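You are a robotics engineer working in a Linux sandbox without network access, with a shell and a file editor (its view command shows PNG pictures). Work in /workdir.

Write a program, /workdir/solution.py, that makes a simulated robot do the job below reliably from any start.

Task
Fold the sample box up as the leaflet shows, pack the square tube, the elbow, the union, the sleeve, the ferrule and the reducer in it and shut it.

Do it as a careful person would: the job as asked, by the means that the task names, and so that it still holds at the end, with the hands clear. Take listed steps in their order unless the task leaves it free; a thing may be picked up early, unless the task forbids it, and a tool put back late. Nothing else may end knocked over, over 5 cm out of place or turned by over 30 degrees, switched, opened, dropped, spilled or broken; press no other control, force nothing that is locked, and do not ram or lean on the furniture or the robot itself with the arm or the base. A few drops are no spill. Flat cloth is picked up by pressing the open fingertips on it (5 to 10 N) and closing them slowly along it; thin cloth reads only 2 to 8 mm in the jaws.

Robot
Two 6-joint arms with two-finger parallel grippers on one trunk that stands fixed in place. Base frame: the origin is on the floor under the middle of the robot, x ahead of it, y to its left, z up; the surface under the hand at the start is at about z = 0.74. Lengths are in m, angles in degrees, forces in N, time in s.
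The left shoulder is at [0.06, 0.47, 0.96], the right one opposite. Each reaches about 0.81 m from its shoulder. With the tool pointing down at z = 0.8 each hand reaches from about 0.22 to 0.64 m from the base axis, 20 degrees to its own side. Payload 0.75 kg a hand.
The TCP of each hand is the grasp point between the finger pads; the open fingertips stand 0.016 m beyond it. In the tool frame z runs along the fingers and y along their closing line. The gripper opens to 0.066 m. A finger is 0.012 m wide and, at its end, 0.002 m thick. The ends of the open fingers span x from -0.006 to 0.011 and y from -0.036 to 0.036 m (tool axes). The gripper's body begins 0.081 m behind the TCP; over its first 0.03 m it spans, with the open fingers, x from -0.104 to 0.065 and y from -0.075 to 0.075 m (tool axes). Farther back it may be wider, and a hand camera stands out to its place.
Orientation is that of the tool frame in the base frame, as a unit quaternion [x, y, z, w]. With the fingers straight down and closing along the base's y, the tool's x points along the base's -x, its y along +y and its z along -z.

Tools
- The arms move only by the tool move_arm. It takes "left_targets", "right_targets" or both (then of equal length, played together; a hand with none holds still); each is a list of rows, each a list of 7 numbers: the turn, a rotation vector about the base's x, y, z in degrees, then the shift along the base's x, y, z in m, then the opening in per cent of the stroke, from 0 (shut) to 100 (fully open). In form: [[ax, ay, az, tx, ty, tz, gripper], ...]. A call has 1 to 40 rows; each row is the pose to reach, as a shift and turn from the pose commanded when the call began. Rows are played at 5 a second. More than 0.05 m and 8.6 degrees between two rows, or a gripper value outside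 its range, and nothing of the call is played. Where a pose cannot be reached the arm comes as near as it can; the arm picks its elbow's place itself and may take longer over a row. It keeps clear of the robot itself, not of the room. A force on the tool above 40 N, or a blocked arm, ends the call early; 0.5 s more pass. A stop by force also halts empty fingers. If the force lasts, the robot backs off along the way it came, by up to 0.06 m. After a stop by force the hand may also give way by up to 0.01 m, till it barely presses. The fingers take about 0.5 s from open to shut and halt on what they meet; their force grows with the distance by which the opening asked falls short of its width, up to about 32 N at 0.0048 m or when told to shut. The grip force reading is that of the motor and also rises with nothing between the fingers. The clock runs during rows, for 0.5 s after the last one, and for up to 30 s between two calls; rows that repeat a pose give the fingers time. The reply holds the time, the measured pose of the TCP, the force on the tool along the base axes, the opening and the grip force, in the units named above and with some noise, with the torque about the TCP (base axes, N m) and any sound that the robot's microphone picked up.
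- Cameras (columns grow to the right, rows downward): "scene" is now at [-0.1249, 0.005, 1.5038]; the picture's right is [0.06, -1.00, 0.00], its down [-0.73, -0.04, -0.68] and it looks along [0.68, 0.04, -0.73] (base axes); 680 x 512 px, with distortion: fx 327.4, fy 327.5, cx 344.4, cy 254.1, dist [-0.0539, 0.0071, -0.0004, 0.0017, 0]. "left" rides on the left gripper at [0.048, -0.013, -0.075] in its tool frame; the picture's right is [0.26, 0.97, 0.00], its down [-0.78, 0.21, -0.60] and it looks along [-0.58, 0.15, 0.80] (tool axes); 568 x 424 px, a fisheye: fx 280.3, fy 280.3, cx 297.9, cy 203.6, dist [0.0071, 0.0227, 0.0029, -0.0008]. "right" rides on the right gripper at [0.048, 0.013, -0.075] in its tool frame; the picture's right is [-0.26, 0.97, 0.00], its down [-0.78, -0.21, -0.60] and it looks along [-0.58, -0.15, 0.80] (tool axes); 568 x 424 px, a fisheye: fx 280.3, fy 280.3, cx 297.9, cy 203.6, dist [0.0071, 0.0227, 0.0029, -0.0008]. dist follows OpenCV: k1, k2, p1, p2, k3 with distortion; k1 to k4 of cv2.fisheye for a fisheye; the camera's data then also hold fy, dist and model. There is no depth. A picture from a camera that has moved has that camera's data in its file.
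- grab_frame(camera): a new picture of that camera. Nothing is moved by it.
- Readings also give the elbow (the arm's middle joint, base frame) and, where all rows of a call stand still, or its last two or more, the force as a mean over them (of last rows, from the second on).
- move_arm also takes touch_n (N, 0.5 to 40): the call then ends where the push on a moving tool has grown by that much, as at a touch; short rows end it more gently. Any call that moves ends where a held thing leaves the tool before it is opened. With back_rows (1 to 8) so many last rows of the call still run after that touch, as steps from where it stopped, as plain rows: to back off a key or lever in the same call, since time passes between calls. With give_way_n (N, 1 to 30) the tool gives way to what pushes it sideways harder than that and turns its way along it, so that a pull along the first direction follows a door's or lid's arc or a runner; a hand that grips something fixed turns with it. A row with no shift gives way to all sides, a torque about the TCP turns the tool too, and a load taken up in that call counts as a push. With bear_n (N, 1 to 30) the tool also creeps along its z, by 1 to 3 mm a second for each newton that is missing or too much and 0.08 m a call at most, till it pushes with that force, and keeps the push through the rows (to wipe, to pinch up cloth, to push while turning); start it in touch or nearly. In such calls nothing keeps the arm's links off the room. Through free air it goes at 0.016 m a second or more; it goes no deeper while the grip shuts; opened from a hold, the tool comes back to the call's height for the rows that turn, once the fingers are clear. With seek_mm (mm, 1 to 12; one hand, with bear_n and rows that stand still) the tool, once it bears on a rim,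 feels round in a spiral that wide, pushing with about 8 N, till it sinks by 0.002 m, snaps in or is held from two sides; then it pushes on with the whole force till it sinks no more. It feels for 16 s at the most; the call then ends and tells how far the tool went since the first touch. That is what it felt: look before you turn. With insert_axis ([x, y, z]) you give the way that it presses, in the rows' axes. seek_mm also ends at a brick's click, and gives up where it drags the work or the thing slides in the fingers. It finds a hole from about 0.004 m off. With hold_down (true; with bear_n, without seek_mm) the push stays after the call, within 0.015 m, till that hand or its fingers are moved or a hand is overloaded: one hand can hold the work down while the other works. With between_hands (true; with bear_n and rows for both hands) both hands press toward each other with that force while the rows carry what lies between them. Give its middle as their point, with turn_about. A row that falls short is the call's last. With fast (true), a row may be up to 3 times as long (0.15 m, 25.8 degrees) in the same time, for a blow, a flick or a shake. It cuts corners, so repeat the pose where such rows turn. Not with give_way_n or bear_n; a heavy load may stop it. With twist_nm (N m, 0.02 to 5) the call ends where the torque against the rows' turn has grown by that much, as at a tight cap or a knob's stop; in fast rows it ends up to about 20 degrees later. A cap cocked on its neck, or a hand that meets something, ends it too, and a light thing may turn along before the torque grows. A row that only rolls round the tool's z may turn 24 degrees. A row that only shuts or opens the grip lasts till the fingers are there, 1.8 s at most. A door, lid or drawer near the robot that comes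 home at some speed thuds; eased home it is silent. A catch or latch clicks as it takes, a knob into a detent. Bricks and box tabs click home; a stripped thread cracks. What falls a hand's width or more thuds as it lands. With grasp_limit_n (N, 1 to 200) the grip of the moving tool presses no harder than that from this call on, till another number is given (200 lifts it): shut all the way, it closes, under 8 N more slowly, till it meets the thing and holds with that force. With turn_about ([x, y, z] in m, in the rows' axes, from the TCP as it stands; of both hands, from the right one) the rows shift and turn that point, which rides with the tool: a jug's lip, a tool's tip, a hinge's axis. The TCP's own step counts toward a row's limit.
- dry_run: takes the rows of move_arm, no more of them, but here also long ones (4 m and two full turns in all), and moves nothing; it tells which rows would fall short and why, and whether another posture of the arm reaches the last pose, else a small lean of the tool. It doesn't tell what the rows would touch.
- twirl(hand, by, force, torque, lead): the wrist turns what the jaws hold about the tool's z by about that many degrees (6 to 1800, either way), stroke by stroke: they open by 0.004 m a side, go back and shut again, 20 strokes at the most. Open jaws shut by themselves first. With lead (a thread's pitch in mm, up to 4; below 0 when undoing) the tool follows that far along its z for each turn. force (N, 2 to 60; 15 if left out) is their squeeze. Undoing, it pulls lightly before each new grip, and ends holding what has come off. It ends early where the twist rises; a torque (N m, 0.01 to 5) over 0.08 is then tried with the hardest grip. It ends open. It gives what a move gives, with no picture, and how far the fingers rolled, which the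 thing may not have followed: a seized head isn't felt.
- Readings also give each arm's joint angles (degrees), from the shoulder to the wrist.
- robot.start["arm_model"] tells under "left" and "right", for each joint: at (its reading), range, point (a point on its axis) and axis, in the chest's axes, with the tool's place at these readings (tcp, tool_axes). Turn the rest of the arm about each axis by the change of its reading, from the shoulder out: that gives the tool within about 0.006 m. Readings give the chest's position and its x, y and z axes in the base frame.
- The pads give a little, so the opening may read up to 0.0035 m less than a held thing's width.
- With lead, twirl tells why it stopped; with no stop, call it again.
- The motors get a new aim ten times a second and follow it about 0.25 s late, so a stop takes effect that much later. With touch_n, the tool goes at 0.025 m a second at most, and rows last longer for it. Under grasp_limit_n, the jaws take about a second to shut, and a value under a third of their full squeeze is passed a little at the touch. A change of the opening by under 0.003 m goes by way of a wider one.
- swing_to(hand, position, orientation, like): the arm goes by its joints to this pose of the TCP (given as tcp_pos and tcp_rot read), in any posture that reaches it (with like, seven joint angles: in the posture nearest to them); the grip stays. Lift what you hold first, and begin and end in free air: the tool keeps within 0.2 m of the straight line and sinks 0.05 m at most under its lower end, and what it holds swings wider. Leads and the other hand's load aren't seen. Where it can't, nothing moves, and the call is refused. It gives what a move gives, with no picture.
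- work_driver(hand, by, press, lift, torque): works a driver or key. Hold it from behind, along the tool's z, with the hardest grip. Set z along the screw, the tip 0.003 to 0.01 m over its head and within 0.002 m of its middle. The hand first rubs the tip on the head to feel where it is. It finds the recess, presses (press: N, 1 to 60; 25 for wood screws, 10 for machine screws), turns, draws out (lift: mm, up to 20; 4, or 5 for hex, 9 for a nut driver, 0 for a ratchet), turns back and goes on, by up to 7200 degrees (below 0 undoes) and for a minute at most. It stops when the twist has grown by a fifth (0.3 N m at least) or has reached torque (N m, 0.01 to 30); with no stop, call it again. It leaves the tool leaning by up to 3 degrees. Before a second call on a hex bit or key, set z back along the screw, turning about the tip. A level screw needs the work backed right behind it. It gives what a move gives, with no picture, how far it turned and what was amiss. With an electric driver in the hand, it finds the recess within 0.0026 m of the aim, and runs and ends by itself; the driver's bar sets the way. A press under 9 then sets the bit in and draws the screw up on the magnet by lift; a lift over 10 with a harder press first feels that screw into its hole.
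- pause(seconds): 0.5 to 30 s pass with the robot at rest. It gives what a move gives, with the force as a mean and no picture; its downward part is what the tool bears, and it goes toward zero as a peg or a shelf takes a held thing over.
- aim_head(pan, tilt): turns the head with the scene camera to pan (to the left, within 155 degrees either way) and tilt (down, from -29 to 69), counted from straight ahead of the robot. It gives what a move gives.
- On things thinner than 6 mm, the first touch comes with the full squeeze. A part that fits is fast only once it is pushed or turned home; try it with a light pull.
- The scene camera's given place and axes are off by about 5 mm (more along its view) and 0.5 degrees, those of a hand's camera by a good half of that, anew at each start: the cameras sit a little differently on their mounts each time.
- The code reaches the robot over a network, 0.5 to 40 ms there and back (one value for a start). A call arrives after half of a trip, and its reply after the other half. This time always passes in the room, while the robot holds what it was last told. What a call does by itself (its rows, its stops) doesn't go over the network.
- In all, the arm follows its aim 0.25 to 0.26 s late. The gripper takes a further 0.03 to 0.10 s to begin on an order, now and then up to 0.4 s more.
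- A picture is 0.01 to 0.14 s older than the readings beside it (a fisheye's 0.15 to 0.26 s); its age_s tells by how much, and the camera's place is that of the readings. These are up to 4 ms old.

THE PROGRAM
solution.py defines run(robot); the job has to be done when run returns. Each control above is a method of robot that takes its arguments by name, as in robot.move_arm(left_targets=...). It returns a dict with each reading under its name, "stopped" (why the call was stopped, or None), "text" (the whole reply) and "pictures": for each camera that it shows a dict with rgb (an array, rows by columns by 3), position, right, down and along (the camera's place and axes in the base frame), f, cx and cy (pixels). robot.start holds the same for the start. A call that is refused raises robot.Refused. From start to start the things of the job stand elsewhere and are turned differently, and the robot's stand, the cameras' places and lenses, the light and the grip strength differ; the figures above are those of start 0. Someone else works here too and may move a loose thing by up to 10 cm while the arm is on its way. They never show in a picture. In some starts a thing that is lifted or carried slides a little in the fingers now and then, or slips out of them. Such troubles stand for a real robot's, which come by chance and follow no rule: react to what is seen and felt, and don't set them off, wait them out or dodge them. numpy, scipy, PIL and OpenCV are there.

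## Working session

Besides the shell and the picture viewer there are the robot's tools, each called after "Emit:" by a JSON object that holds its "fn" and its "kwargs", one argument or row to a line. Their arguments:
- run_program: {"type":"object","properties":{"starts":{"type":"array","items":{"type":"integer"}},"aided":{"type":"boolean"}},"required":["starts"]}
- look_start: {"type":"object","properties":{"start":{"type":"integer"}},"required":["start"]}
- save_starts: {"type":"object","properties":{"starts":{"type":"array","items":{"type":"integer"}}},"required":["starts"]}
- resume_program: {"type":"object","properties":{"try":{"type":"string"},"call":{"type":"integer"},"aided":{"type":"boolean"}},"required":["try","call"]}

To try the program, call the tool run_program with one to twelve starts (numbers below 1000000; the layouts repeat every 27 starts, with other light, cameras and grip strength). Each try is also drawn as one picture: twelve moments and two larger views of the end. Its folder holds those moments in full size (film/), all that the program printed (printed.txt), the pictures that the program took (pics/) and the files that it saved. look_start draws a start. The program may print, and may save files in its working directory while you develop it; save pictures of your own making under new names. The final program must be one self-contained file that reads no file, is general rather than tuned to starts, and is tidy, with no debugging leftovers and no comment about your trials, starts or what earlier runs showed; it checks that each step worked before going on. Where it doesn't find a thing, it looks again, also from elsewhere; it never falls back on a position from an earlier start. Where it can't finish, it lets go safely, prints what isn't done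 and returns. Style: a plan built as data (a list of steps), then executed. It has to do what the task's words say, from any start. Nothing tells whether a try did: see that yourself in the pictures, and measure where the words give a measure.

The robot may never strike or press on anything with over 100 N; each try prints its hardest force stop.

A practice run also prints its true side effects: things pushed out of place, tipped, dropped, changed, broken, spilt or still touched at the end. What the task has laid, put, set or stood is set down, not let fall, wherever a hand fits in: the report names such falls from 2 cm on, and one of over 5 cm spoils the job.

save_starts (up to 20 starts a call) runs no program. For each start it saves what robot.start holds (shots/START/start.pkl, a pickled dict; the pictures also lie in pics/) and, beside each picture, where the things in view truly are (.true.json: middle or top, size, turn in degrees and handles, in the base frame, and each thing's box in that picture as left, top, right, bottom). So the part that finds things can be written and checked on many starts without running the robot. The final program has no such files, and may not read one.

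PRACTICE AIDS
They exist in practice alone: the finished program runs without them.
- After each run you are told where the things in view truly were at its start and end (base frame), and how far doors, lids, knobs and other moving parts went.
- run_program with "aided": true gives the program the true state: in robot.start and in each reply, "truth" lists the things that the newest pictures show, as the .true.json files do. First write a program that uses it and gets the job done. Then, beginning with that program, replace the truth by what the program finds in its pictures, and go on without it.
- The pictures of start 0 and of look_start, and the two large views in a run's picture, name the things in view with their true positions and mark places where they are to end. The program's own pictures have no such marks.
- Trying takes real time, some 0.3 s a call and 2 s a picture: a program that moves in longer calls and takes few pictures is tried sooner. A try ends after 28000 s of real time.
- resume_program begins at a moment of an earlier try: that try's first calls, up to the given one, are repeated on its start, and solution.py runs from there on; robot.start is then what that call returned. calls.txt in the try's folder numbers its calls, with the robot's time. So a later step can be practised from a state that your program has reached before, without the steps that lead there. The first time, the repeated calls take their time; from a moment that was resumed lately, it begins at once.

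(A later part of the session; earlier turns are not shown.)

Emit:
{"fn": "run_program", "kwargs": {
  "starts": [11,23,24,26,6,108,109,110,111,112,113,115],
  "aided": true
}}

```text
start 11: the program ran to its end; ended at 788 s after 396 calls; force stops 0; side effects: none; picture: runs/093_start11/film.png
truly, at the start (base frame, m): sample box middle [0.484, 0.119, 0.741], turned 172.0 degrees; square tube middle [0.733, 0.267, 0.75], turned 4.0 degrees; sample box inside top [0.484, 0.118, 0.742], turned 172.0 degrees; elbow middle [0.411, 0.423, 0.752], turned -130.0 degrees; union middle [0.32, 0.476, 0.755], turned 10.0 degrees; sleeve middle [0.567, -0.289, 0.75], turned -70.0 degrees; ferrule middle [0.39, -0.387, 0.751], turned 51.0 degrees; reducer middle [0.564, -0.195, 0.755], turned -25.0 degrees; sample box right front ear middle [0.372, 0.238, 0.741], turned to -0.0 degrees (shut 90.0, open 0.0); sample box wall top middle [0.503, 0.249, 0.741], turned to -0.0 degrees (shut 90.0, open 0.0); sample box front wall middle [0.499, 0.22, 0.741], turned to -0.0 degrees (shut 90.0, open 0.0); sample box inner wall middle [0.507, 0.277, 0.741], turned to -0.0 degrees (shut 90.0, open 0.0); sample box right side middle [0.358, 0.137, 0.741], turned to 0.0 degrees (shut 90.0, open 0.0); sample box left front ear middle [0.625, 0.201, 0.741], turned to -0.0 degrees (shut 90.0, open 0.0); sample box right lid wing middle [0.338, -0.065, 0.741], turned to 0.0 degrees (shut 90.0, open 0.0); sample box right back ear middle [0.343, 0.037, 0.741], turned to 0.0 degrees (shut 90.0, open 0.0)
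truly, at the end (base frame, m): sample box middle [0.346, -0.003, 0.741], turned -180.0 degrees; square tube middle [0.796, 0.241, 0.75], turned 9.0 degrees; sample box inside top [0.346, -0.004, 0.742], turned -180.0 degrees; elbow middle [0.411, 0.423, 0.752], turned -130.0 degrees; union middle [0.32, 0.476, 0.755], turned 10.0 degrees; sleeve middle [0.563, -0.386, 0.75], turned -85.0 degrees; ferrule middle [0.39, -0.387, 0.751], turned 51.0 degrees; reducer middle [0.483, -0.446, 0.755], turned -55.0 degrees; sample box lid flap middle [0.347, -0.249, 0.861], turned to 54.9 degrees (shut 90.0, open 0.0); sample box right lid wing middle [0.25, -0.179, 0.822], turned to 92.3 degrees (shut 90.0, open 0.0); sample box lid middle [0.347, -0.186, 0.802], turned to 2.0 degrees (shut 90.0, open 0.0); sample box left lid wing middle [0.444, -0.178, 0.822], turned to 91.6 degrees (shut 90.0, open 0.0)
truly, parts that move: sample box right front ear turns from 90 (shut) to 0 (open) degrees: -0 at the start, -57.9 to 171.7 on the way, 89.6 at the end; sample box wall top turns from 90 (shut) to 0 (open) degrees: -0 at the start, -0.2 to 158.3 on the way, 97.2 at the end; sample box front wall turns from 90 (shut) to 0 (open) degrees: -0 at the start, -0.1 to 90.5 on the way, 89.6 at the end; sample box inner wall turns from 90 (shut) to 0 (open) degrees: -0 at the start, -0 to 108.8 on the way, 83.1 at the end; sample box right side turns from 90 (shut) to 0 (open) degrees: 0 at the start, 0 to 160.5 on the way, 90.4 at the end; sample box left front ear turns from 90 (shut) to 0 (open) degrees: -0 at the start, -71.3 to 172 on the way, 89.6 at the end; sample box right lid wing turns from 90 (shut) to 0 (open) degrees: 0 at the start, 0 to 172 on the way, 92.3 at the end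; sample box right back ear turns from 90 (shut) to 0 (open) degrees: 0 at the start, -68.7 to 172 on the way, 88.9 at the end
pack the square tube: the square tube cannot be set aside
pack the square tube: the square tube cannot be set aside
pack the square tube: the square tube cannot be set aside
pack the square tube: the square tube cannot be set aside
NOT DONE pack the square tube

start 23: the program ran to its end; ended at 1103 s after 561 calls; force stops 1, the hardest at 40 N; side effects: none; picture: runs/093_start23/film.png
truly, at the start (base frame, m): sample box middle [0.317, 0.1, 0.741], turned -175.0 degrees; square tube middle [0.269, 0.384, 0.75], turned -106.0 degrees; sample box inside top [0.317, 0.099, 0.742], turned -175.0 degrees; elbow middle [0.438, 0.47, 0.752], turned -101.0 degrees; union middle [0.367, 0.391, 0.755], turned -161.0 degrees; sleeve middle [0.604, -0.307, 0.75], turned -13.0 degrees; ferrule middle [0.312, -0.223, 0.753], turned 122.0 degrees; reducer middle [0.306, -0.397, 0.755], turned 19.0 degrees; sample box lid middle [0.333, -0.099, 0.741], turned to 0.0 degrees (shut 90.0, open 0.0); sample box lid flap middle [0.341, -0.192, 0.741], turned to -0.0 degrees (shut 90.0, open 0.0); sample box back wall middle [0.326, -0.001, 0.741], turned to -0.0 degrees (shut 90.0, open 0.0); sample box left lid wing middle [0.452, -0.093, 0.741], turned to 0.0 degrees (shut 90.0, open 0.0); sample box right lid wing middle [0.216, -0.112, 0.741], turned to 0.0 degrees (shut 90.0, open 0.0); sample box left back ear middle [0.453, 0.01, 0.741], turned to 0.0 degrees (shut 90.0, open 0.0); sample box wall top middle [0.307, 0.231, 0.741], turned to -0.0 degrees (shut 90.0, open 0.0); sample box front wall middle [0.309,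 0.202, 0.741], turned to -0.0 degrees (shut 90.0, open 0.0)
truly, at the end (base frame, m): sample box middle [0.351, -0.006, 0.741], turned 179.0 degrees; sample box inside top [0.351, -0.007, 0.742], turned 179.0 degrees
truly, parts that move: sample box lid turns from 90 (shut) to 0 (open) degrees: 0 at the start, -0.7 to 93.3 on the way, 93.3 at the end; sample box lid flap turns from 90 (shut) to 0 (open) degrees: -0 at the start, -0.2 to 125.7 on the way, 86.6 at the end; sample box back wall turns from 90 (shut) to 0 (open) degrees: -0 at the start, -0.2 to 90.5 on the way, 88 at the end; sample box left lid wing turns from 90 (shut) to 0 (open) degrees: 0 at the start, 0 to 172 on the way, 91.6 at the end; sample box right lid wing turns from 90 (shut) to 0 (open) degrees: 0 at the start, 0 to 172 on the way, 91.6 at the end; sample box left back ear turns from 90 (shut) to 0 (open) degrees: 0 at the start, -76.9 to 172 on the way, 91 at the end; sample box wall top turns from 90 (shut) to 0 (open) degrees: -0 at the start, -0.2 to 158.3 on the way, 96.7 at the end; sample box front wall turns from 90 (shut) to 0 (open) degrees: -0 at the start, -0.3 to 90.5 on the way, 89.5 at the end
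stand the far side wall up: an edge could not be lifted off the table
stand the near side wall up: stopped in row 6 (left hand): the force on the tool passed its limit at 40 N (the readings are from after the stop); the commanded pose is now the measured one
DONE t 1095.0

start 24: the program ran to its end; ended at 1070 s after 536 calls; force stops 0; side effects: none; picture: runs/093_start24/film.png
truly, at the start (base frame, m): sample box middle [0.38, -0.057, 0.741], turned 1.0 degrees; square tube middle [0.636, 0.389, 0.75], turned -113.0 degrees; sample box inside top [0.38, -0.055, 0.742], turned 1.0 degrees; elbow middle [0.443, 0.312, 0.752], turned -121.0 degrees; union middle [0.59, 0.253, 0.755], turned -59.0 degrees; sleeve middle [0.522, -0.33, 0.75], turned 30.0 degrees; ferrule middle [0.657, -0.274, 0.751], turned -14.0 degrees; reducer middle [0.277, -0.266, 0.755], turned -168.0 degrees; sample box lid middle [0.377, 0.143, 0.741], turned to 0.0 degrees (shut 90.0, open 0.0); sample box left lid wing middle [0.259, 0.145, 0.741], turned to 0.0 degrees (shut 90.0, open 0.0); sample box back wall middle [0.379, 0.045, 0.741], turned to -0.0 degrees (shut 90.0, open 0.0); sample box lid flap middle [0.376, 0.237, 0.741], turned to -0.0 degrees (shut 90.0, open 0.0); sample box left back ear middle [0.251, 0.042, 0.741], turned to 0.0 degrees (shut 90.0, open 0.0); sample box right lid wing middle [0.496, 0.148, 0.741], turned to 0.0 degrees (shut 90.0, open 0.0); sample box right back ear middle [0.507, 0.046, 0.741], turned to 0.0 degrees (shut 90.0, open 0.0); sample box left side middle [0.252, -0.059, 0.741], turned to -0.0 degrees (shut 90.0, open 0.0)
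truly, at the end (base frame, m): sample box middle [0.354, 0.002, 0.741], turned -1.0 degrees; sample box inside top [0.354, 0.004, 0.742], turned -1.0 degrees
truly, parts that move: sample box lid turns from 90 (shut) to 0 (open) degrees: 0 at the start, -1 to 93.1 on the way, 93.1 at the end; sample box left lid wing turns from 90 (shut) to 0 (open) degrees: 0 at the start, 0 to 172 on the way, 91.6 at the end; sample box back wall turns from 90 (shut) to 0 (open) degrees: -0 at the start, -0.2 to 90.5 on the way, 87.9 at the end; sample box lid flap turns from 90 (shut) to 0 (open) degrees: -0 at the start, -0 to 123.1 on the way, 86.8 at the end; sample box left back ear turns from 90 (shut) to 0 (open) degrees: 0 at the start, -69.8 to 172 on the way, 90 at the end; sample box right lid wing turns from 90 (shut) to 0 (open) degrees: 0 at the start, 0 to 172 on the way, 91.2 at the end; sample box right back ear turns from 90 (shut) to 0 (open) degrees: 0 at the start, -79.9 to 172 on the way, 90.7 at the end; sample box left side turns from 90 (shut) to 0 (open) degrees: -0 at the start, -0 to 160.8 on the way, 90.2 at the end
make room for folding: the square tube is not in the fingers
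DONE t 1062.6

start 26: the program ran to its end; ended at 1126 s after 598 calls; force stops 1, the hardest at 40 N; side effects: none; picture: runs/093_start26/film.png
truly, at the start (base frame, m): sample box middle [0.439, -0.064, 0.741], turned 173.0 degrees; square tube middle [0.371, 0.415, 0.75], turned -145.0 degrees; sample box inside top [0.439, -0.065, 0.742], turned 173.0 degrees; elbow middle [0.419, 0.255, 0.752], turned -100.0 degrees; union middle [0.333, 0.186, 0.755], turned -42.0 degrees; sleeve middle [0.486, -0.471, 0.75], turned -96.0 degrees; ferrule middle [0.294, -0.448, 0.751], turned 114.0 degrees; reducer middle [0.405, -0.431, 0.755], turned 156.0 degrees; sample box right front ear middle [0.325, 0.053, 0.741], turned to -0.0 degrees (shut 90.0, open 0.0); sample box wall top middle [0.456, 0.066, 0.741], turned to -0.0 degrees (shut 90.0, open 0.0); sample box inner wall middle [0.459, 0.095, 0.741], turned to -0.0 degrees (shut 90.0, open 0.0); sample box front wall middle [0.452, 0.037, 0.741], turned to -0.0 degrees (shut 90.0, open 0.0); sample box right side middle [0.312, -0.048, 0.741], turned to 0.0 degrees (shut 90.0, open 0.0); sample box lid middle [0.413, -0.262, 0.741], turned to 0.0 degrees (shut 90.0, open 0.0); sample box lid flap middle [0.401, -0.355, 0.741], turned to -0.0 degrees (shut 90.0, open 0.0); sample box back wall middle [0.426, -0.165, 0.741], turned to -0.0 degrees (shut 90.0, open 0.0)
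truly, at the end (base frame, m): sample box middle [0.356, 0.0, 0.741], turned 179.0 degrees; sample box inside top [0.356, -0.001, 0.742], turned 179.0 degrees
truly, parts that move: sample box right front ear turns from 90 (shut) to 0 (open) degrees: -0 at the start, -57.8 to 172 on the way, 89.6 at the end; sample box wall top turns from 90 (shut) to 0 (open) degrees: -0 at the start, -0.2 to 158.1 on the way, 96.6 at the end; sample box inner wall turns from 90 (shut) to 0 (open) degrees: -0 at the start, -0 to 105.6 on the way, 82.7 at the end; sample box front wall turns from 90 (shut) to 0 (open) degrees: -0 at the start, -0.1 to 90.5 on the way, 89.5 at the end; sample box right side turns from 90 (shut) to 0 (open) degrees: 0 at the start, 0 to 160.4 on the way, 89.8 at the end; sample box lid turns from 90 (shut) to 0 (open) degrees: 0 at the start, -1.1 to 94.2 on the way, 94.2 at the end; sample box lid flap turns from 90 (shut) to 0 (open) degrees: -0 at the start, -0 to 121.6 on the way, 85.7 at the end; sample box back wall turns from 90 (shut) to 0 (open) degrees: -0 at the start, -0.3 to 90.5 on the way, 87.9 at the end
stand the near side wall up: stopped in row 6 (left hand): the force on the tool passed its limit at 40 N (the readings are from after the stop); the commanded pose is now the measured one
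stand the far wing up: an edge could not be lifted off the table
DONE t 1117.7

start 6: the program ran to its end; ended at 923 s after 455 calls; force stops 0; side effects: none; picture: runs/093_start6/film.png
truly, at the start (base frame, m): sample box middle [0.393, 0.18, 0.741], turned -177.0 degrees; square tube middle [0.331, 0.595, 0.75], turned -160.0 degrees; sample box inside top [0.393, 0.179, 0.742], turned -177.0 degrees; elbow middle [0.509, 0.374, 0.752], turned -118.0 degrees; union middle [0.658, 0.446, 0.755], turned -131.0 degrees; sleeve middle [0.337, -0.199, 0.75], turned 36.0 degrees; ferrule middle [0.582, -0.318, 0.751], turned -67.0 degrees; reducer middle [0.51, -0.222, 0.755], turned -10.0 degrees; sample box front wall middle [0.388, 0.282, 0.741], turned to -0.0 degrees (shut 90.0, open 0.0); sample box wall top middle [0.386, 0.311, 0.741], turned to -0.0 degrees (shut 90.0, open 0.0); sample box inner wall middle [0.384, 0.34, 0.741], turned to -0.0 degrees (shut 90.0, open 0.0); sample box lid flap middle [0.408, -0.113, 0.741], turned to -0.0 degrees (shut 90.0, open 0.0); sample box right lid wing middle [0.285, -0.029, 0.741], turned to 0.0 degrees (shut 90.0, open 0.0); sample box lid middle [0.403, -0.019, 0.741], turned to 0.0 degrees (shut 90.0, open 0.0); sample box left front ear middle [0.515, 0.288, 0.741], turned to -0.0 degrees (shut 90.0, open 0.0); sample box right front ear middle [0.26, 0.275, 0.741], turned to -0.0 degrees (shut 90.0, open 0.0)
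truly, at the end (base frame, m): sample box middle [0.349, 0.0, 0.741], turned -179.0 degrees; sample box inside top [0.349, -0.001, 0.742], turned -179.0 degrees
truly, parts that move: sample box front wall turns from 90 (shut) to 0 (open) degrees: -0 at the start, -0.1 to 90.5 on the way, 89.5 at the end; sample box wall top turns from 90 (shut) to 0 (open) degrees: -0 at the start, -0.2 to 157.8 on the way, 96.8 at the end; sample box inner wall turns from 90 (shut) to 0 (open) degrees: -0 at the start, -0 to 109.2 on the way, 82.9 at the end; sample box lid flap turns from 90 (shut) to 0 (open) degrees: -0 at the start, -0 to 124.4 on the way, 85.9 at the end; sample box right lid wing turns from 90 (shut) to 0 (open) degrees: 0 at the start, 0 to 172 on the way, 91.3 at the end; sample box lid turns from 90 (shut) to 0 (open) degrees: 0 at the start, -0.7 to 93.4 on the way, 93.4 at the end; sample box left front ear turns from 90 (shut) to 0 (open) degrees: -0 at the start, -70 to 171.6 on the way, 89.6 at the end; sample box right front ear turns from 90 (shut) to 0 (open) degrees: -0 at the start, -58 to 170.4 on the way, 89.6 at the end
DONE t 915.2

start 108: the program ran to its end; ended at 655 s after 349 calls; force stops 0; side effects: none; picture: runs/093_start108/film.png
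truly, at the start (base frame, m): sample box middle [0.427, -0.007, 0.741], turned 45.0 degrees; square tube middle [0.364, 0.472, 0.75], turned 99.0 degrees; sample box inside top [0.426, -0.006, 0.742], turned 45.0 degrees; elbow middle [0.533, 0.265, 0.752], turned -130.0 degrees; union middle [0.372, 0.302, 0.755], turned 70.0 degrees; sleeve middle [0.295, -0.196, 0.75], turned 131.0 degrees; ferrule middle [0.484, -0.36, 0.751], turned -45.0 degrees; reducer middle [0.405, -0.33, 0.755], turned 157.0 degrees; sample box lid middle [0.286, 0.134, 0.741], turned to -0.0 degrees (shut 90.0, open 0.0); sample box left side middle [0.336, -0.097, 0.741], turned to 0.0 degrees (shut 90.0, open 0.0); sample box back wall middle [0.355, 0.065, 0.741], turned to -0.0 degrees (shut 90.0, open 0.0); sample box right lid wing middle [0.367, 0.221, 0.741], turned to 0.0 degrees (shut 90.0, open 0.0); sample box left front ear middle [0.408, -0.169, 0.741], turned to -0.0 degrees (shut 90.0, open 0.0); sample box lid flap middle [0.219, 0.201, 0.741], turned to 0.0 degrees (shut 90.0, open 0.0); sample box left back ear middle [0.265, -0.026, 0.741], turned to 0.0 degrees (shut 90.0, open 0.0); sample box right back ear middle [0.446, 0.155, 0.741], turned to 0.0 degrees (shut 90.0, open 0.0)
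truly, at the end (base frame, m): sample box middle [0.373, -0.072, 0.741], turned -1.0 degrees; square tube middle [0.364, 0.472, 0.75], turned 99.0 degrees; sample box inside top [0.373, -0.071, 0.742], turned -1.0 degrees; elbow middle [0.592, 0.396, 0.752], turned -106.0 degrees; union middle [0.392, 0.372, 0.755], turned -178.0 degrees; sleeve middle [0.307, -0.45, 0.75], turned 85.0 degrees; ferrule middle [0.484, -0.36, 0.751], turned -45.0 degrees; reducer middle [0.367, -0.348, 0.755], turned 171.0 degrees; sample box wall top middle [0.371, -0.145, 0.795], turned to 90.8 degrees (shut 90.0, open 0.0); sample box lid flap middle [0.379, 0.222, 0.741], turned to 0.3 degrees (shut 90.0, open 0.0); sample box left front ear middle [0.299, -0.143, 0.768], turned to 89.6 degrees (shut 90.0, open 0.0); sample box front wall middle [0.371, -0.147, 0.768], turned to 89.5 degrees (shut 90.0, open 0.0); sample box inner wall middle [0.371, -0.142, 0.768], turned to 88.4 degrees (shut 90.0, open 0.0)
truly, parts that move: sample box lid turns from 90 (shut) to 0 (open) degrees: -0 at the start, -0.1 to 0.1 on the way, 0 at the end; sample box left side turns from 90 (shut) to 0 (open) degrees: 0 at the start, 0 to 160.9 on the way, 89.3 at the end; sample box back wall turns from 90 (shut) to 0 (open) degrees: -0 at the start, -0.9 to 1 on the way, -0 at the end; sample box right lid wing turns from 90 (shut) to 0 (open) degrees: 0 at the start, 0 to 0.3 on the way, 0.3 at the end; sample box left front ear turns from 90 (shut) to 0 (open) degrees: -0 at the start, -59.4 to 171.8 on the way, 89.6 at the end; sample box lid flap turns from 90 (shut) to 0 (open) degrees: 0 at the start, 0 to 0.3 on the way, 0.3 at the end; sample box left back ear turns from 90 (shut) to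 0 (open) degrees: 0 at the start, -70.1 to 172 on the way, 89 at the end; sample box right back ear turns from 90 (shut) to 0 (open) degrees: 0 at the start, -79.3 to 172 on the way, 89.9 at the end
stand the far wing up: an edge could not be lifted off the table
stand the far wing up: an edge could not be lifted off the table
stand the far wing up: an edge could not be lifted off the table
stand the far wing up: an edge could not be lifted off the table
NOT DONE stand the far wing up

start 109: the program ran to its end; ended at 1004 s after 517 calls; force stops 0; side effects: none; picture: runs/093_start109/film.png
truly, at the start (base frame, m): sample box middle [0.44, 0.082, 0.741], turned 152.0 degrees; square tube middle [0.676, 0.375, 0.75], turned 108.0 degrees; sample box inside top [0.439, 0.081, 0.742], turned 152.0 degrees; elbow middle [0.336, 0.414, 0.752], turned -100.0 degrees; union middle [0.562, 0.482, 0.755], turned 177.0 degrees; sleeve middle [0.266, -0.405, 0.75], turned 170.0 degrees; ferrule middle [0.557, -0.271, 0.751], turned 167.0 degrees; reducer middle [0.464, -0.294, 0.755], turned 86.0 degrees; sample box right lid wing middle [0.241, -0.043, 0.741], turned to 0.0 degrees (shut 90.0, open 0.0); sample box lid middle [0.347, -0.094, 0.741], turned to 0.0 degrees (shut 90.0, open 0.0); sample box right back ear middle [0.28, 0.052, 0.741], turned to 0.0 degrees (shut 90.0, open 0.0); sample box lid flap middle [0.303, -0.178, 0.741], turned to -0.0 degrees (shut 90.0, open 0.0); sample box back wall middle [0.393, -0.008, 0.741], turned to -0.0 degrees (shut 90.0, open 0.0); sample box right front ear middle [0.374, 0.232, 0.741], turned to -0.0 degrees (shut 90.0, open 0.0); sample box inner wall middle [0.514, 0.224, 0.741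], turned to -0.0 degrees (shut 90.0, open 0.0); sample box wall top middle [0.501, 0.199, 0.741], turned to -0.0 degrees (shut 90.0, open 0.0)
truly, at the end (base frame, m): sample box middle [0.347, -0.002, 0.741], turned -179.0 degrees; sample box inside top [0.347, -0.003, 0.742], turned -179.0 degrees
truly, parts that move: sample box right lid wing turns from 90 (shut) to 0 (open) degrees: 0 at the start, 0 to 172 on the way, 91.7 at the end; sample box lid turns from 90 (shut) to 0 (open) degrees: 0 at the start, -1.7 to 93.2 on the way, 93.2 at the end; sample box right back ear turns from 90 (shut) to 0 (open) degrees: 0 at the start, -69.8 to 172 on the way, 89.8 at the end; sample box lid flap turns from 90 (shut) to 0 (open) degrees: -0 at the start, -0 to 122.8 on the way, 85.7 at the end; sample box back wall turns from 90 (shut) to 0 (open) degrees: -0 at the start, -1 to 90.5 on the way, 87.9 at the end; sample box right front ear turns from 90 (shut) to 0 (open) degrees: -0 at the start, -58.2 to 171.5 on the way, 89.6 at the end; sample box inner wall turns from 90 (shut) to 0 (open) degrees: -0 at the start, -0 to 105.4 on the way, 83.3 at the end; sample box wall top turns from 90 (shut) to 0 (open) degrees: -0 at the start, -0.2 to 158.3 on the way, 96.9 at the end
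DONE t 996.7

start 110: the program ran to its end; ended at 959 s after 472 calls; force stops 1, the hardest at 40 N; side effects: none; picture: runs/093_start110/film.png
truly, at the start (base frame, m): sample box middle [0.426, 0.021, 0.741], turned 173.0 degrees; square tube middle [0.651, 0.369, 0.75], turned -138.0 degrees; sample box inside top [0.426, 0.02, 0.742], turned 173.0 degrees; elbow middle [0.546, 0.326, 0.752], turned -113.0 degrees; union middle [0.682, 0.211, 0.755], turned 12.0 degrees; sleeve middle [0.641, -0.43, 0.75], turned -112.0 degrees; ferrule middle [0.501, -0.42, 0.751], turned 22.0 degrees; reducer middle [0.627, -0.342, 0.755], turned -126.0 degrees; sample box right front ear middle [0.311, 0.138, 0.741], turned to -0.0 degrees (shut 90.0, open 0.0); sample box right side middle [0.299, 0.037, 0.741], turned to -0.0 degrees (shut 90.0, open 0.0); sample box front wall middle [0.438, 0.123, 0.741], turned to -0.0 degrees (shut 90.0, open 0.0); sample box wall top middle [0.442, 0.152, 0.741], turned to -0.0 degrees (shut 90.0, open 0.0); sample box right lid wing middle [0.284, -0.166, 0.741], turned to 0.0 degrees (shut 90.0, open 0.0); sample box inner wall middle [0.445, 0.18, 0.741], turned to -0.0 degrees (shut 90.0, open 0.0); sample box lid middle [0.402, -0.177, 0.741], turned to -0.0 degrees (shut 90.0, open 0.0); sample box right back ear middle [0.287, -0.064, 0.741], turned to 0.0 degrees (shut 90.0, open 0.0)
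truly, at the end (base frame, m): sample box middle [0.36, 0.001, 0.741], turned -179.0 degrees; sample box inside top [0.36, -0.001, 0.742], turned -179.0 degrees
truly, parts that move: sample box right front ear turns from 90 (shut) to 0 (open) degrees: -0 at the start, -58.9 to 172 on the way, 89.6 at the end; sample box right side turns from 90 (shut) to 0 (open) degrees: -0 at the start, -0 to 160.8 on the way, 89.8 at the end; sample box front wall turns from 90 (shut) to 0 (open) degrees: -0 at the start, -0.1 to 90.5 on the way, 89.6 at the end; sample box wall top turns from 90 (shut) to 0 (open) degrees: -0 at the start, -0.1 to 158.2 on the way, 96.9 at the end; sample box right lid wing turns from 90 (shut) to 0 (open) degrees: 0 at the start, 0 to 172 on the way, 91.7 at the end; sample box inner wall turns from 90 (shut) to 0 (open) degrees: -0 at the start, -0 to 107.3 on the way, 83.2 at the end; sample box lid turns from 90 (shut) to 0 (open) degrees: -0 at the start, -0.9 to 93.3 on the way, 93.3 at the end; sample box right back ear turns from 90 (shut) to 0 (open) degrees: 0 at the start, -69.7 to 172 on the way, 90 at the end
roll the front wall over the ears: stopped in row 1 (right hand): the force on the tool passed its limit at 40 N (the readings are from after the stop); the commanded pose is now the measured one
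DONE t 950.7

start 111: the program ran to its end; ended at 941 s after 461 calls; force stops 0; side effects: none; picture: runs/093_start111/film.png
truly, at the start (base frame, m): sample box middle [0.443, 0.098, 0.741], turned 11.0 degrees; square tube middle [0.651, 0.381, 0.75], turned 151.0 degrees; sample box inside top [0.443, 0.099, 0.742], turned 11.0 degrees; elbow middle [0.448, 0.454, 0.752], turned -78.0 degrees; union middle [0.348, 0.52, 0.755], turned 55.0 degrees; sleeve middle [0.277, -0.285, 0.75], turned -152.0 degrees; ferrule middle [0.446, -0.407, 0.751], turned -154.0 degrees; reducer middle [0.372, -0.261, 0.755], turned -138.0 degrees; sample box left lid wing middle [0.288, 0.275, 0.741], turned to 0.0 degrees (shut 90.0, open 0.0); sample box lid middle [0.405, 0.294, 0.741], turned to 0.0 degrees (shut 90.0, open 0.0); sample box back wall middle [0.424, 0.198, 0.741], turned to -0.0 degrees (shut 90.0, open 0.0); sample box left back ear middle [0.298, 0.173, 0.741], turned to 0.0 degrees (shut 90.0, open 0.0); sample box left front ear middle [0.337, -0.026, 0.741], turned to -0.0 degrees (shut 90.0, open 0.0); sample box lid flap middle [0.387, 0.386, 0.741], turned to -0.0 degrees (shut 90.0, open 0.0); sample box left side middle [0.317, 0.074, 0.741], turned to 0.0 degrees (shut 90.0, open 0.0); sample box right lid wing middle [0.521, 0.32, 0.741], turned to 0.0 degrees (shut 90.0, open 0.0)
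truly, at the end (base frame, m): sample box middle [0.354, -0.003, 0.741], turned 0.0 degrees; sample box inside top [0.354, -0.002, 0.742], turned 0.0 degrees
truly, parts that move: sample box left lid wing turns from 90 (shut) to 0 (open) degrees: 0 at the start, 0 to 172 on the way, 91.6 at the end; sample box lid turns from 90 (shut) to 0 (open) degrees: 0 at the start, -0.8 to 92.8 on the way, 92.8 at the end; sample box back wall turns from 90 (shut) to 0 (open) degrees: -0 at the start, -0.2 to 90.4 on the way, 87.8 at the end; sample box left back ear turns from 90 (shut) to 0 (open) degrees: 0 at the start, -69.3 to 171.5 on the way, 89.7 at the end; sample box left front ear turns from 90 (shut) to 0 (open) degrees: -0 at the start, -58.7 to 171.2 on the way, 89.6 at the end; sample box lid flap turns from 90 (shut) to 0 (open) degrees: -0 at the start, -0 to 123.8 on the way, 86.5 at the end; sample box left side turns from 90 (shut) to 0 (open) degrees: 0 at the start, 0 to 160.7 on the way, 89.8 at the end; sample box right lid wing turns from 90 (shut) to 0 (open) degrees: 0 at the start, 0 to 172 on the way, 91.6 at the end
DONE t 933.5

start 112: the program ran to its end; ended at 1069 s after 532 calls; force stops 0; side effects: none; picture: runs/093_start112/film.png
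truly, at the start (base frame, m): sample box middle [0.388, -0.127, 0.741], turned -18.0 degrees; square tube middle [0.321, 0.377, 0.75], turned -11.0 degrees; sample box inside top [0.388, -0.126, 0.742], turned -18.0 degrees; elbow middle [0.501, 0.41, 0.752], turned -137.0 degrees; union middle [0.388, 0.264, 0.755], turned 91.0 degrees; sleeve middle [0.706, -0.376, 0.75], turned 7.0 degrees; ferrule middle [0.629, -0.284, 0.751], turned -80.0 degrees; reducer middle [0.386, -0.457, 0.755], turned -156.0 degrees; sample box front wall middle [0.356, -0.224, 0.741], turned to -0.0 degrees (shut 90.0, open 0.0); sample box wall top middle [0.347, -0.252, 0.741], turned to -0.0 degrees (shut 90.0, open 0.0); sample box inner wall middle [0.338, -0.279, 0.741], turned to -0.0 degrees (shut 90.0, open 0.0); sample box left front ear middle [0.235, -0.183, 0.741], turned to -0.0 degrees (shut 90.0, open 0.0); sample box right front ear middle [0.477, -0.264, 0.741], turned to -0.0 degrees (shut 90.0, open 0.0); sample box left lid wing middle [0.34, 0.103, 0.741], turned to 0.0 degrees (shut 90.0, open 0.0); sample box left side middle [0.266, -0.087, 0.741], turned to -0.0 degrees (shut 90.0, open 0.0); sample box right side middle [0.51, -0.168, 0.741], turned to 0.0 degrees (shut 90.0, open 0.0)
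truly, at the end (base frame, m): sample box middle [0.352, -0.001, 0.741], turned 0.0 degrees; sample box inside top [0.352, 0.0, 0.742], turned 0.0 degrees
truly, parts that move: sample box front wall turns from 90 (shut) to 0 (open) degrees: -0 at the start, -0.1 to 90.5 on the way, 89.5 at the end; sample box wall top turns from 90 (shut) to 0 (open) degrees: -0 at the start, -0.3 to 158.5 on the way, 94.4 at the end; sample box inner wall turns from 90 (shut) to 0 (open) degrees: -0 at the start, -0.4 to 102.6 on the way, 84.9 at the end; sample box left front ear turns from 90 (shut) to 0 (open) degrees: -0 at the start, -61.1 to 172 on the way, 89.6 at the end; sample box right front ear turns from 90 (shut) to 0 (open) degrees: -0 at the start, -77.9 to 172 on the way, 89.6 at the end; sample box left lid wing turns from 90 (shut) to 0 (open) degrees: 0 at the start, 0 to 172 on the way, 91.5 at the end; sample box left side turns from 90 (shut) to 0 (open) degrees: -0 at the start, -0 to 161.3 on the way, 89.6 at the end; sample box right side turns from 90 (shut) to 0 (open) degrees: 0 at the start, 0 to 164.1 on the way, 89.6 at the end
DONE t 1061.4

start 113: the program ran to its end; ended at 966 s after 481 calls; force stops 0; side effects: none; picture: runs/093_start113/film.png
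truly, at the start (base frame, m): sample box middle [0.403, 0.02, 0.741], turned 157.0 degrees; square tube middle [0.325, 0.448, 0.75], turned -87.0 degrees; sample box inside top [0.403, 0.019, 0.742], turned 157.0 degrees; elbow middle [0.387, 0.34, 0.752], turned -139.0 degrees; union middle [0.61, 0.312, 0.755], turned 28.0 degrees; sleeve middle [0.571, -0.245, 0.75], turned 154.0 degrees; ferrule middle [0.384, -0.401, 0.751], turned -20.0 degrees; reducer middle [0.312, -0.253, 0.757], turned -94.0 degrees; sample box lid middle [0.326, -0.164, 0.741], turned to -0.0 degrees (shut 90.0, open 0.0); sample box left lid wing middle [0.434, -0.213, 0.741], turned to 0.0 degrees (shut 90.0, open 0.0); sample box back wall middle [0.364, -0.073, 0.741], turned to 0.0 degrees (shut 90.0, open 0.0); sample box left back ear middle [0.482, -0.122, 0.741], turned to 0.0 degrees (shut 90.0, open 0.0); sample box lid flap middle [0.29, -0.25, 0.741], turned to -0.0 degrees (shut 90.0, open 0.0); sample box right front ear middle [0.325, 0.163, 0.741], turned to -0.0 degrees (shut 90.0, open 0.0); sample box right lid wing middle [0.215, -0.121, 0.741], turned to 0.0 degrees (shut 90.0, open 0.0); sample box inner wall middle [0.465, 0.168, 0.741], turned to -0.0 degrees (shut 90.0, open 0.0)
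truly, at the end (base frame, m): sample box middle [0.349, -0.003, 0.741], turned 179.0 degrees; sample box inside top [0.349, -0.004, 0.742], turned 179.0 degrees
truly, parts that move: sample box lid turns from 90 (shut) to 0 (open) degrees: -0 at the start, -1.2 to 93.1 on the way, 93.1 at the end; sample box left lid wing turns from 90 (shut) to 0 (open) degrees: 0 at the start, 0 to 172 on the way, 91.6 at the end; sample box back wall turns from 90 (shut) to 0 (open) degrees: 0 at the start, -0.2 to 90.5 on the way, 87.9 at the end; sample box left back ear turns from 90 (shut) to 0 (open) degrees: 0 at the start, -81 to 172 on the way, 89.9 at the end; sample box lid flap turns from 90 (shut) to 0 (open) degrees: -0 at the start, -0 to 125.6 on the way, 86.4 at the end; sample box right front ear turns from 90 (shut) to 0 (open) degrees: -0 at the start, -58.8 to 171.6 on the way, 89.6 at the end; sample box right lid wing turns from 90 (shut) to 0 (open) degrees: 0 at the start, 0 to 172 on the way, 91.7 at the end; sample box inner wall turns from 90 (shut) to 0 (open) degrees: -0 at the start, -0 to 105.6 on the way, 82.7 at the end
DONE t 958.4

start 115: the program ran to its end; ended at 929 s after 460 calls; force stops 0; side effects: none; picture: runs/093_start115/film.png
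truly, at the start (base frame, m): sample box middle [0.442, 0.01, 0.741], turned 180.0 degrees; square tube middle [0.298, 0.448, 0.75], turned -30.0 degrees; sample box inside top [0.442, 0.009, 0.742], turned 180.0 degrees; elbow middle [0.475, 0.386, 0.752], turned -103.0 degrees; union middle [0.596, 0.264, 0.755], turned 92.0 degrees; sleeve middle [0.518, -0.3, 0.752], turned 121.0 degrees; ferrule middle [0.389, -0.353, 0.751], turned -144.0 degrees; reducer middle [0.466, -0.507, 0.755], turned -48.0 degrees; sample box right back ear middle [0.314, -0.091, 0.741], turned to -0.0 degrees (shut 90.0, open 0.0); sample box right lid wing middle [0.323, -0.193, 0.741], turned to -0.0 degrees (shut 90.0, open 0.0); sample box back wall middle [0.442, -0.092, 0.741], turned to -0.0 degrees (shut 90.0, open 0.0); sample box lid middle [0.441, -0.19, 0.741], turned to 0.0 degrees (shut 90.0, open 0.0); sample box right front ear middle [0.315, 0.112, 0.741], turned to -0.0 degrees (shut 90.0, open 0.0); sample box right side middle [0.314, 0.01, 0.741], turned to -0.0 degrees (shut 90.0, open 0.0); sample box wall top middle [0.442, 0.141, 0.741], turned to -0.0 degrees (shut 90.0, open 0.0); sample box front wall middle [0.442, 0.111, 0.741], turned to -0.0 degrees (shut 90.0, open 0.0)
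truly, at the end (base frame, m): sample box middle [0.355, 0.002, 0.741], turned -179.0 degrees; sample box inside top [0.355, 0.0, 0.742], turned -179.0 degrees
truly, parts that move: sample box right back ear turns from 90 (shut) to 0 (open) degrees: -0 at the start, -68.5 to 171.4 on the way, 89.5 at the end; sample box right lid wing turns from 90 (shut) to 0 (open) degrees: -0 at the start, -0 to 172 on the way, 91.9 at the end; sample box back wall turns from 90 (shut) to 0 (open) degrees: -0 at the start, -0.2 to 90.5 on the way, 87.9 at the end; sample box lid turns from 90 (shut) to 0 (open) degrees: 0 at the start, -0.6 to 93.7 on the way, 93.7 at the end; sample box right front ear turns from 90 (shut) to 0 (open) degrees: -0 at the start, -57.8 to 172 on the way, 89.6 at the end; sample box right side turns from 90 (shut) to 0 (open) degrees: -0 at the start, -0 to 160.4 on the way, 89.6 at the end; sample box wall top turns from 90 (shut) to 0 (open) degrees: -0 at the start, -0.1 to 158.4 on the way, 94.5 at the end; sample box front wall turns from 90 (shut) to 0 (open) degrees: -0 at the start, -0.1 to 90.4 on the way, 89.5 at the end
DONE t 921.5
```

```bash
cd /workdir; cut -c1-420 runs/093_start11/log.txt; echo; cut -c1-300 runs/093_start108/log.txt | tail -12; awk '$1>243' runs/093_start108/feel.txt | head -90
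```

```text
0 27 
1 29 <29 squ 0.80 e5 elb 1.16 e7 uni 1.06 e5 sle 1.09 e3 fer 1.12 e5 red 1.46 e5>
2 47 (31 sle 1.20 d2 e5) g32 g32 (38 sle 1.25 d0 e5) (40 red 1.41 d1 e5) g41 g41 (47 red 1.56 d1 e6)
3 89 [53 0.87] [59 0.82] L L [89 0.92 Lside 92 Lfe -38 Lbe -41]
4 130 [95 0.90 Lfe -38/-37] [101 0.90] L L [130 0.94 Rside 88 Rfe -30/-29 Rbe -33/-34]
5 147 [136 0.91] [147 0.91 Lfe 91]
6 157 [157 0.91 Rfe 90/90]
  [161 move_arm] stopped in row 22 (right hand): the held thing left the tool
7 169 [169 0.91 Lbe 93]
8 179 [179 0.90 Rbe 87/90]
9 203 [192 0.91 front 14/14] [203 0.92 front 8/7 top 50/56]
10 213 [213 0.90 top 78/85]
  [243 move_arm] heard: click, click
11 249 [218 0.84 Rside 86/85 Lside 84/84 Lfe 92/90 Lbe 95/96] rocks 3 clicks 2 [249 0.92 front 91/90 top 70/89 inner 103/90]
12 277 [255 0.89] L [277 0.88 Lwing 92/92]
13 313 [283 0.86] L L [313 0.90 Rwing 93/92]
14 341 [319 0.84] L [341 0.89 flap 48/55]
15 373 [347 0.77] [353 0.82] [364 0.83 ERR 5mm 0deg t3 back 21 lid -2/-0] [373 0.88 back 30 lid 1/2]
16 375 <375 squ 0.89 e5 elb 1.25 e8 uni 1.18 e5 sle 1.33 e5 fer 1.15 e3 red 1.55 e5>
17 377 (377 squ 0.73 d55 e9)
17 383 [381 0.89] <383 squ 0.87 e5 elb 1.27 e8 uni 1.18 e5 sle 1.32 e6 fer 1.17 e3 red 1.53 e5>
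17 389 [387 0.89] <389 squ 0.88 e5 elb 1.26 e7 uni 1.18 e5 sle 1.32 e4 fer 1.16 e3 red 1.54 e5>
17 395 [393 0.89] <395 squ 0.88 e5 elb 1.26 e8 uni 1.18 e5 sle 1.32 e5 fer 1.18 e3 red 1.56 e5>
 395 
 396 

9 237 [226 0.86 front 16/17] [237 0.86 front 9/8 top 52/58]
10 247 [247 0.87 top 80/85]
  [263 move_arm] stopped in row 2 (right hand): the held thing left the tool
  [264 swing_to] stopped (right hand): the held thing left the tool
  [272 move_arm] heard: click, click
11 277 [252 0.84 Rside 85/85 Rfe 91/91 Rbe 91/91 Lside 85/85] rocks 1 clicks 2 [277 0.87 front 86/90 top 76/90 inner 99/89]
12 296 [283 0.80] L
12 313 [301 0.86 Rwing 1] L
12 330 [318 0.88 Rwing 0] L
12 347 [335 0.89 Rwing 0] L
 348 
 349 
290 z 31.9 miss 11.4 31.9 tip [165.1 221.   31.1] g66 [ 5. -3.  4.] [ 6.  7. 16.]
291 z 31.1 miss 12.4 31.1 tip [166.2 219.5  62.3] g66 [-2.  1. -5.] [ 4.  7. 16.]
292 o -2.0 miss -2.0 30.2 tip [141.7 210.1  92.4] g66 [ 21. -14.  -3.] [ 4.  6. 17.]
293 o -0.0 miss -0.0 31.2 tip [141.7 211.8  93.5] g66 [ 21. -16.  -1.] [ 5.  5. 16.]
294 z 16.7 miss -4.1 16.7 tip [137.6 216.5  83.8] g66 [ 17. -12.  -4.] [ 4.  6. 16.]
295 z 13.6 miss -11.7 13.6 tip [130.  216.   97.4] g55 [-0.  0. -7.] [ 4.  5. 16.]
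307 z 31.5 miss 10.1 31.5 tip [163.8 220.6  30.7] g66 [-1.  2.  3.] [ 8. 11. 15.]
308 z 32.0 miss 11.6 32.0 tip [165.3 219.1  62.7] g66 [ 5. -3. -5.] [ 6. 11. 16.]
309 o -1.3 miss -1.3 31.3 tip [142.5 210.2  93.9] g66 [ 21. -14.  -2.] [ 7. 10. 16.]
310 o 1.6 miss 1.6 31.2 tip [144.  211.5  93.9] g66 [ 16. -12.  -2.] [ 5. 10. 16.]
311 z 17.5 miss -3.0 17.5 tip [141. 217.  85.] g66 [ 18. -13.  -2.] [ 6.  9. 15.]
312 z 14.0 miss -11.1 14.0 tip [133.  216.3  99.1] g55 [-1.  1. -7.] [ 4.  8. 17.]
324 z 28.1 miss 7.1 28.1 tip [160.8 222.4  27.3] g66 [-8.  6.  2.] [ 3.  7. 15.]
325 z 33.2 miss 12.6 33.2 tip [166.4 218.4  60.5] g66 [ 5. -3. -6.] [ 4.  6. 16.]
326 o -2.5 miss -2.5 29.7 tip [141.2 210.8  90.2] g66 [12. -9. -3.] [ 4.  5. 17.]
327 o 0.5 miss 0.5 31.3 tip [141.8 210.9  91.8] g66 [ 20. -15.  -1.] [ 3.  6. 17.]
328 z 17.9 miss -3.3 17.9 tip [138.5 217.3  83.2] g66 [ 17. -12.  -3.] [ 4.  5. 16.]
329 z 15.0 miss -11.8 15.0 tip [130.  216.   98.2] g54 [-2.  2. -7.] [ 3.  6. 16.]
341 z 33.3 miss 10.0 33.3 tip [163.8 220.   32.5] g66 [ 5. -3.  4.] [ 0.  2. 18.]
342 z 31.8 miss 11.5 31.8 tip [165.3 218.8  64.3] g66 [-0.  0. -6.] [ 0.  1. 18.]
343 o -2.8 miss -2.8 30.5 tip [141.  210.6  94.8] g66 [ 18. -13.  -3.] [ 1. -0. 19.]
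344 o -0.6 miss -0.6 30.9 tip [140.4 211.7  95.2] g66 [ 17. -11.  -2.] [-0.  2. 19.]
345 z 16.5 miss -3.7 16.5 tip [136.6 216.9  85.6] g66 [ 16. -12.  -3.] [ 0.  1. 18.]
346 z 15.2 miss -11.7 15.2 tip [128.7 216.1 100.8] g55 [-2.  2. -7.] [ 1.  1. 18.]
```

View /workdir/runs/093_start11/film.png

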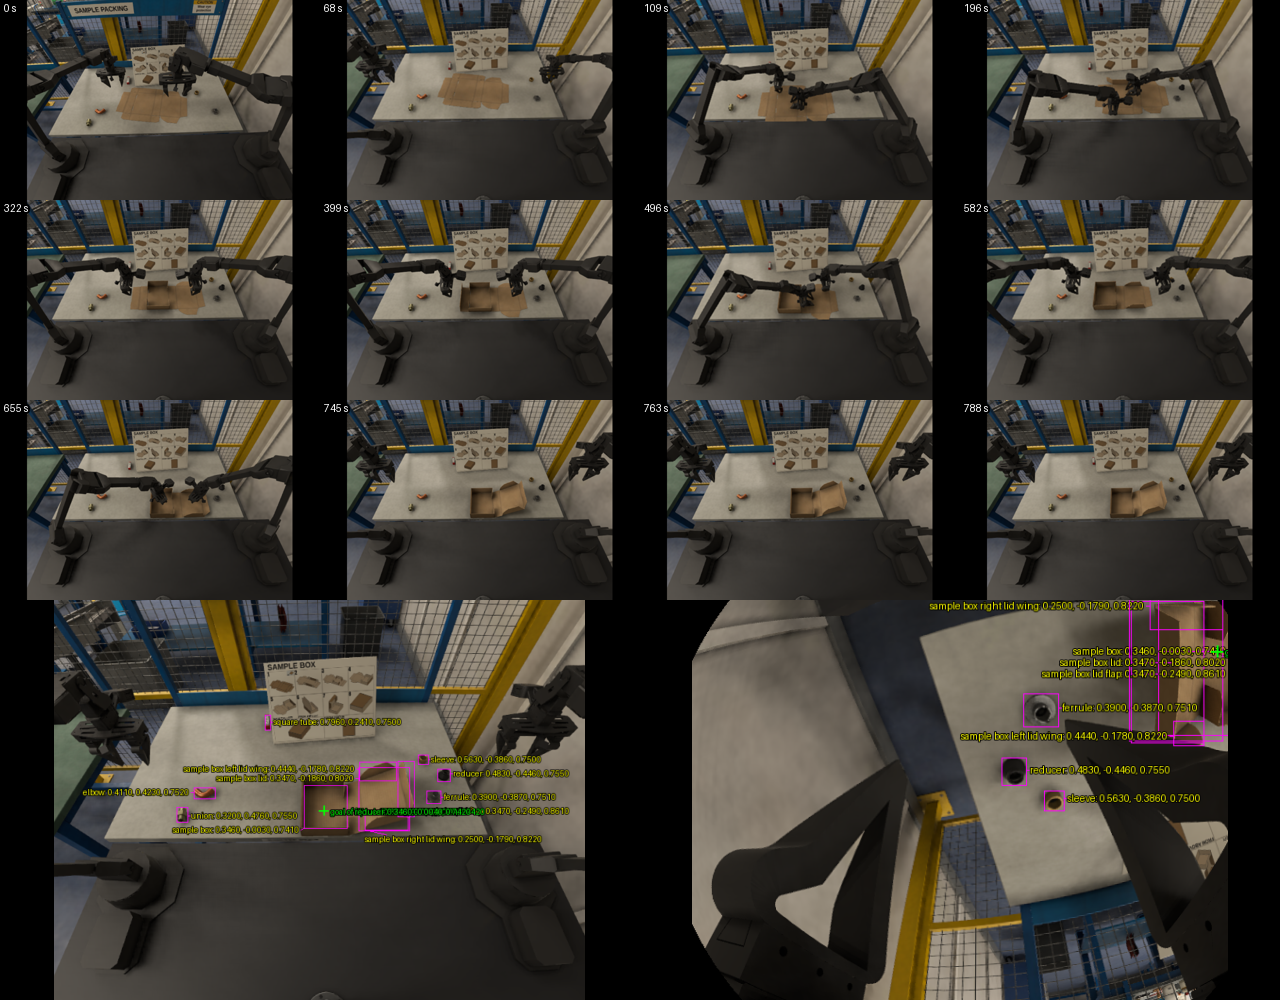

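```bash
cd /workdir; grep "^17" runs/089_start11/log.txt | cut -c1-260; grep "truly, at the end" runs/089_start11/printed.txt | cut -c1-300; for s in 23 24 26 110; do echo == $s; cut -c1-260 runs/093_start$s/log.txt | awk '/^ /{print; next} {c[$1]++; l[NR]=$0; if (c[$1]>1) print l[p] "\n" $0; p=NR}' ; done
```

```text
17 456 (456 squ 0.55 d1 e4)
17 464 [460 0.87] <462 squ 0.69 e4 elb 1.26 e6 uni 1.20 e5 sle 1.31 e4 fer 1.15 e3 red 1.58 e3> (464 squ 0.55 d1 e5)
17 475 [468 0.87 back 30/28] <473 squ 0.68 e796/-88 elb 1.27 e6 uni 1.18 e5 sle 1.30 e4 fer 1.17 e3 red 1.55 e3> (475 squ 0.32 d47 e750/-16)
17 486 [479 0.89] <484 squ 0.65 e814/-88 elb 1.26 e6 uni 1.19 e5 sle 1.30 e4 fer 1.16 e4 red 1.56 e3> (486 squ 0.30 d42 e855)
== 23
3 106 [53 0.89] L L L L L L
3 150 [111 0.93 moved 14 7 Lside 0 Lfe -0 Lbe -0] [117 0.86] [123 0.87] [129 0.87] L [150 0.94 Lside 91 Lfe -35 Lbe -39]
  [183 move_arm] stopped in row 6 (left hand): the force on the tool passed its limit at 40 N 
4 183 [156 0.89 Lfe -36/-34] [162 0.89] L
4 218 [192 0.94 Rside 7 Rfe -0/0 Rbe -0] [198 0.89 Lbe -40/-39] L [218 0.93 Rside 88 Rfe -29/-29 Rbe -34/-35]
  [326 move_arm] heard: click, click
 560 
 561 
== 24
2 33 (31 squ 0.67 d3 e4) g0
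2 76 [38 0.91] <40 squ 0.86 e3 elb 1.29 e2 uni 1.12 e4 sle 1.23 e1 fer 1.14 e1 red 1.61 e3> (42 sle 1.21 d0 e1) g31 g31 (49 sle 1.23 d2 e1) (51 elb 1.48 d2 e3) g23 g23 (58 elb 1.52 d1 e3) (60 red 1.36 d0 e3) g41 g41 (67 red 1.52 d3 e1) (69 uni 1.60 d2 e3) g34 
  [257 move_arm] stopped in row 2 (right hand): the held thing left the tool
  [260 move_arm] stopped in row 2 (right hand): the held thing left the tool
  [275 move_arm] heard: click, click
 535 
 536 
== 26
  [128 move_arm] stopped in row 6 (left hand): the force on the tool passed its limit at 40 N 
4 128 [101 0.90 Lfe -39/-38] [107 0.90] L
4 163 [137 0.94 Rside 6 Rfe 0/0 Rbe -0] [143 0.89] L [163 0.92 Rside 89 Rfe -30/-29 Rbe -33/-34]
  [260 move_arm] stopped in row 2 (left hand): the held thing left the tool
  [272 move_arm] heard: click, click
12 339 [284 0.86] L L L L L L
12 378 [344 0.88 moved 16 9 Lwing 4] [350 0.82] [356 0.83] L [378 0.90 Lwing 93]
 597 
 598 
== 110
  [211 move_arm] stopped in row 1 (right hand): the force on the tool passed its limit at 40 N 
  [242 move_arm] heard: click, click
11 211 [207 0.84 Rside 85/85 Lside 87/86 Lfe 93/91 Lbe 92/92]
11 248 [219 0.90 front 16/15 top 56/69 inner 15/1] [224 0.87] rocks 2 clicks 2 [248 0.88 front 91/90 top 73/90 inner 100/90]
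 471 
 472 
```

```bash
cd /workdir; grep -h "^3 \|^4 \|^11 " runs/093_start*/log.txt | grep -o "[LR]side [0-9/]*\|rocks [0-9] clicks [0-9]\|^[0-9]* " | tr '\n' ' ' | sed 's/ 3  /\n3 /g'; echo; grep -c "swing_to\] stopped" runs/093*/log.txt runs/089*/log.txt | grep -v ":0"; cat /tmp/p1.py
```

```text
3  Rside 92 4  Lside 88 11  Rside 85/85 Lside 85/85 rocks 1 clicks 2
3 Lside 92 4  Rside 88 11  Rside 86/85 Lside 86/86 rocks 2 clicks 2
3 Lside 92 4  Rside 88 11  Rside 86/85 Lside 84/84 rocks 3 clicks 2
3 Lside 92 4  Rside 88 11  Rside 85/85 Lside 87/86 11  rocks 2 clicks 2
3 Rside 92 4  Lside 88 11  Rside 85/85 Lside 86/85 rocks 2 clicks 2
3 Rside 92 4  Lside 89 11  Rside 85/85 Lside 86/85 rocks 2 clicks 2
3 Lside 92 4  Rside 88 11  Rside 86/86 Lside 85/86 rocks 2 clicks 2
3 Lside 92 4  Rside 89 11  Rside 86/85 Lside 84/84 rocks 2 clicks 2
3 3  Lside 0 Lside 91 4  4  Rside 7 Rside 88 11  Rside 87/86 Lside 86/86 rocks 2 clicks 2
3 Rside 92 4  Lside 88 11  Rside 84/84 Lside 86/86 rocks 3 clicks 2
3 Lside 92 4  4  Rside 6 Rside 89 11  Rside 86/85 Lside 85/86 rocks 2 clicks 2
3 Lside 92 4  Rside 88 11  Rside 86/86 Lside 86/86 rocks 2 clicks 2 
runs/093_start108/log.txt:1
runs/089_start11/log.txt:1
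import sys,pickle,glob
exec(open('/workdir/tools/lib.py').read())
ims=[]
for f in sys.argv[1:]:
    d=pickle.load(open(f,'rb')); p=d['pic']; rgb=cv2.imdecode(np.frombuffer(p['png'],np.uint8),1)
    ims.append(rgb[::-1,::-1])
while len(ims)%2: ims.append(ims[0]*0)
Image.fromarray(np.vstack([np.hstack(ims[i:i+2]) for i in range(0,len(ims),2)])).save('/tmp/a.png')
```

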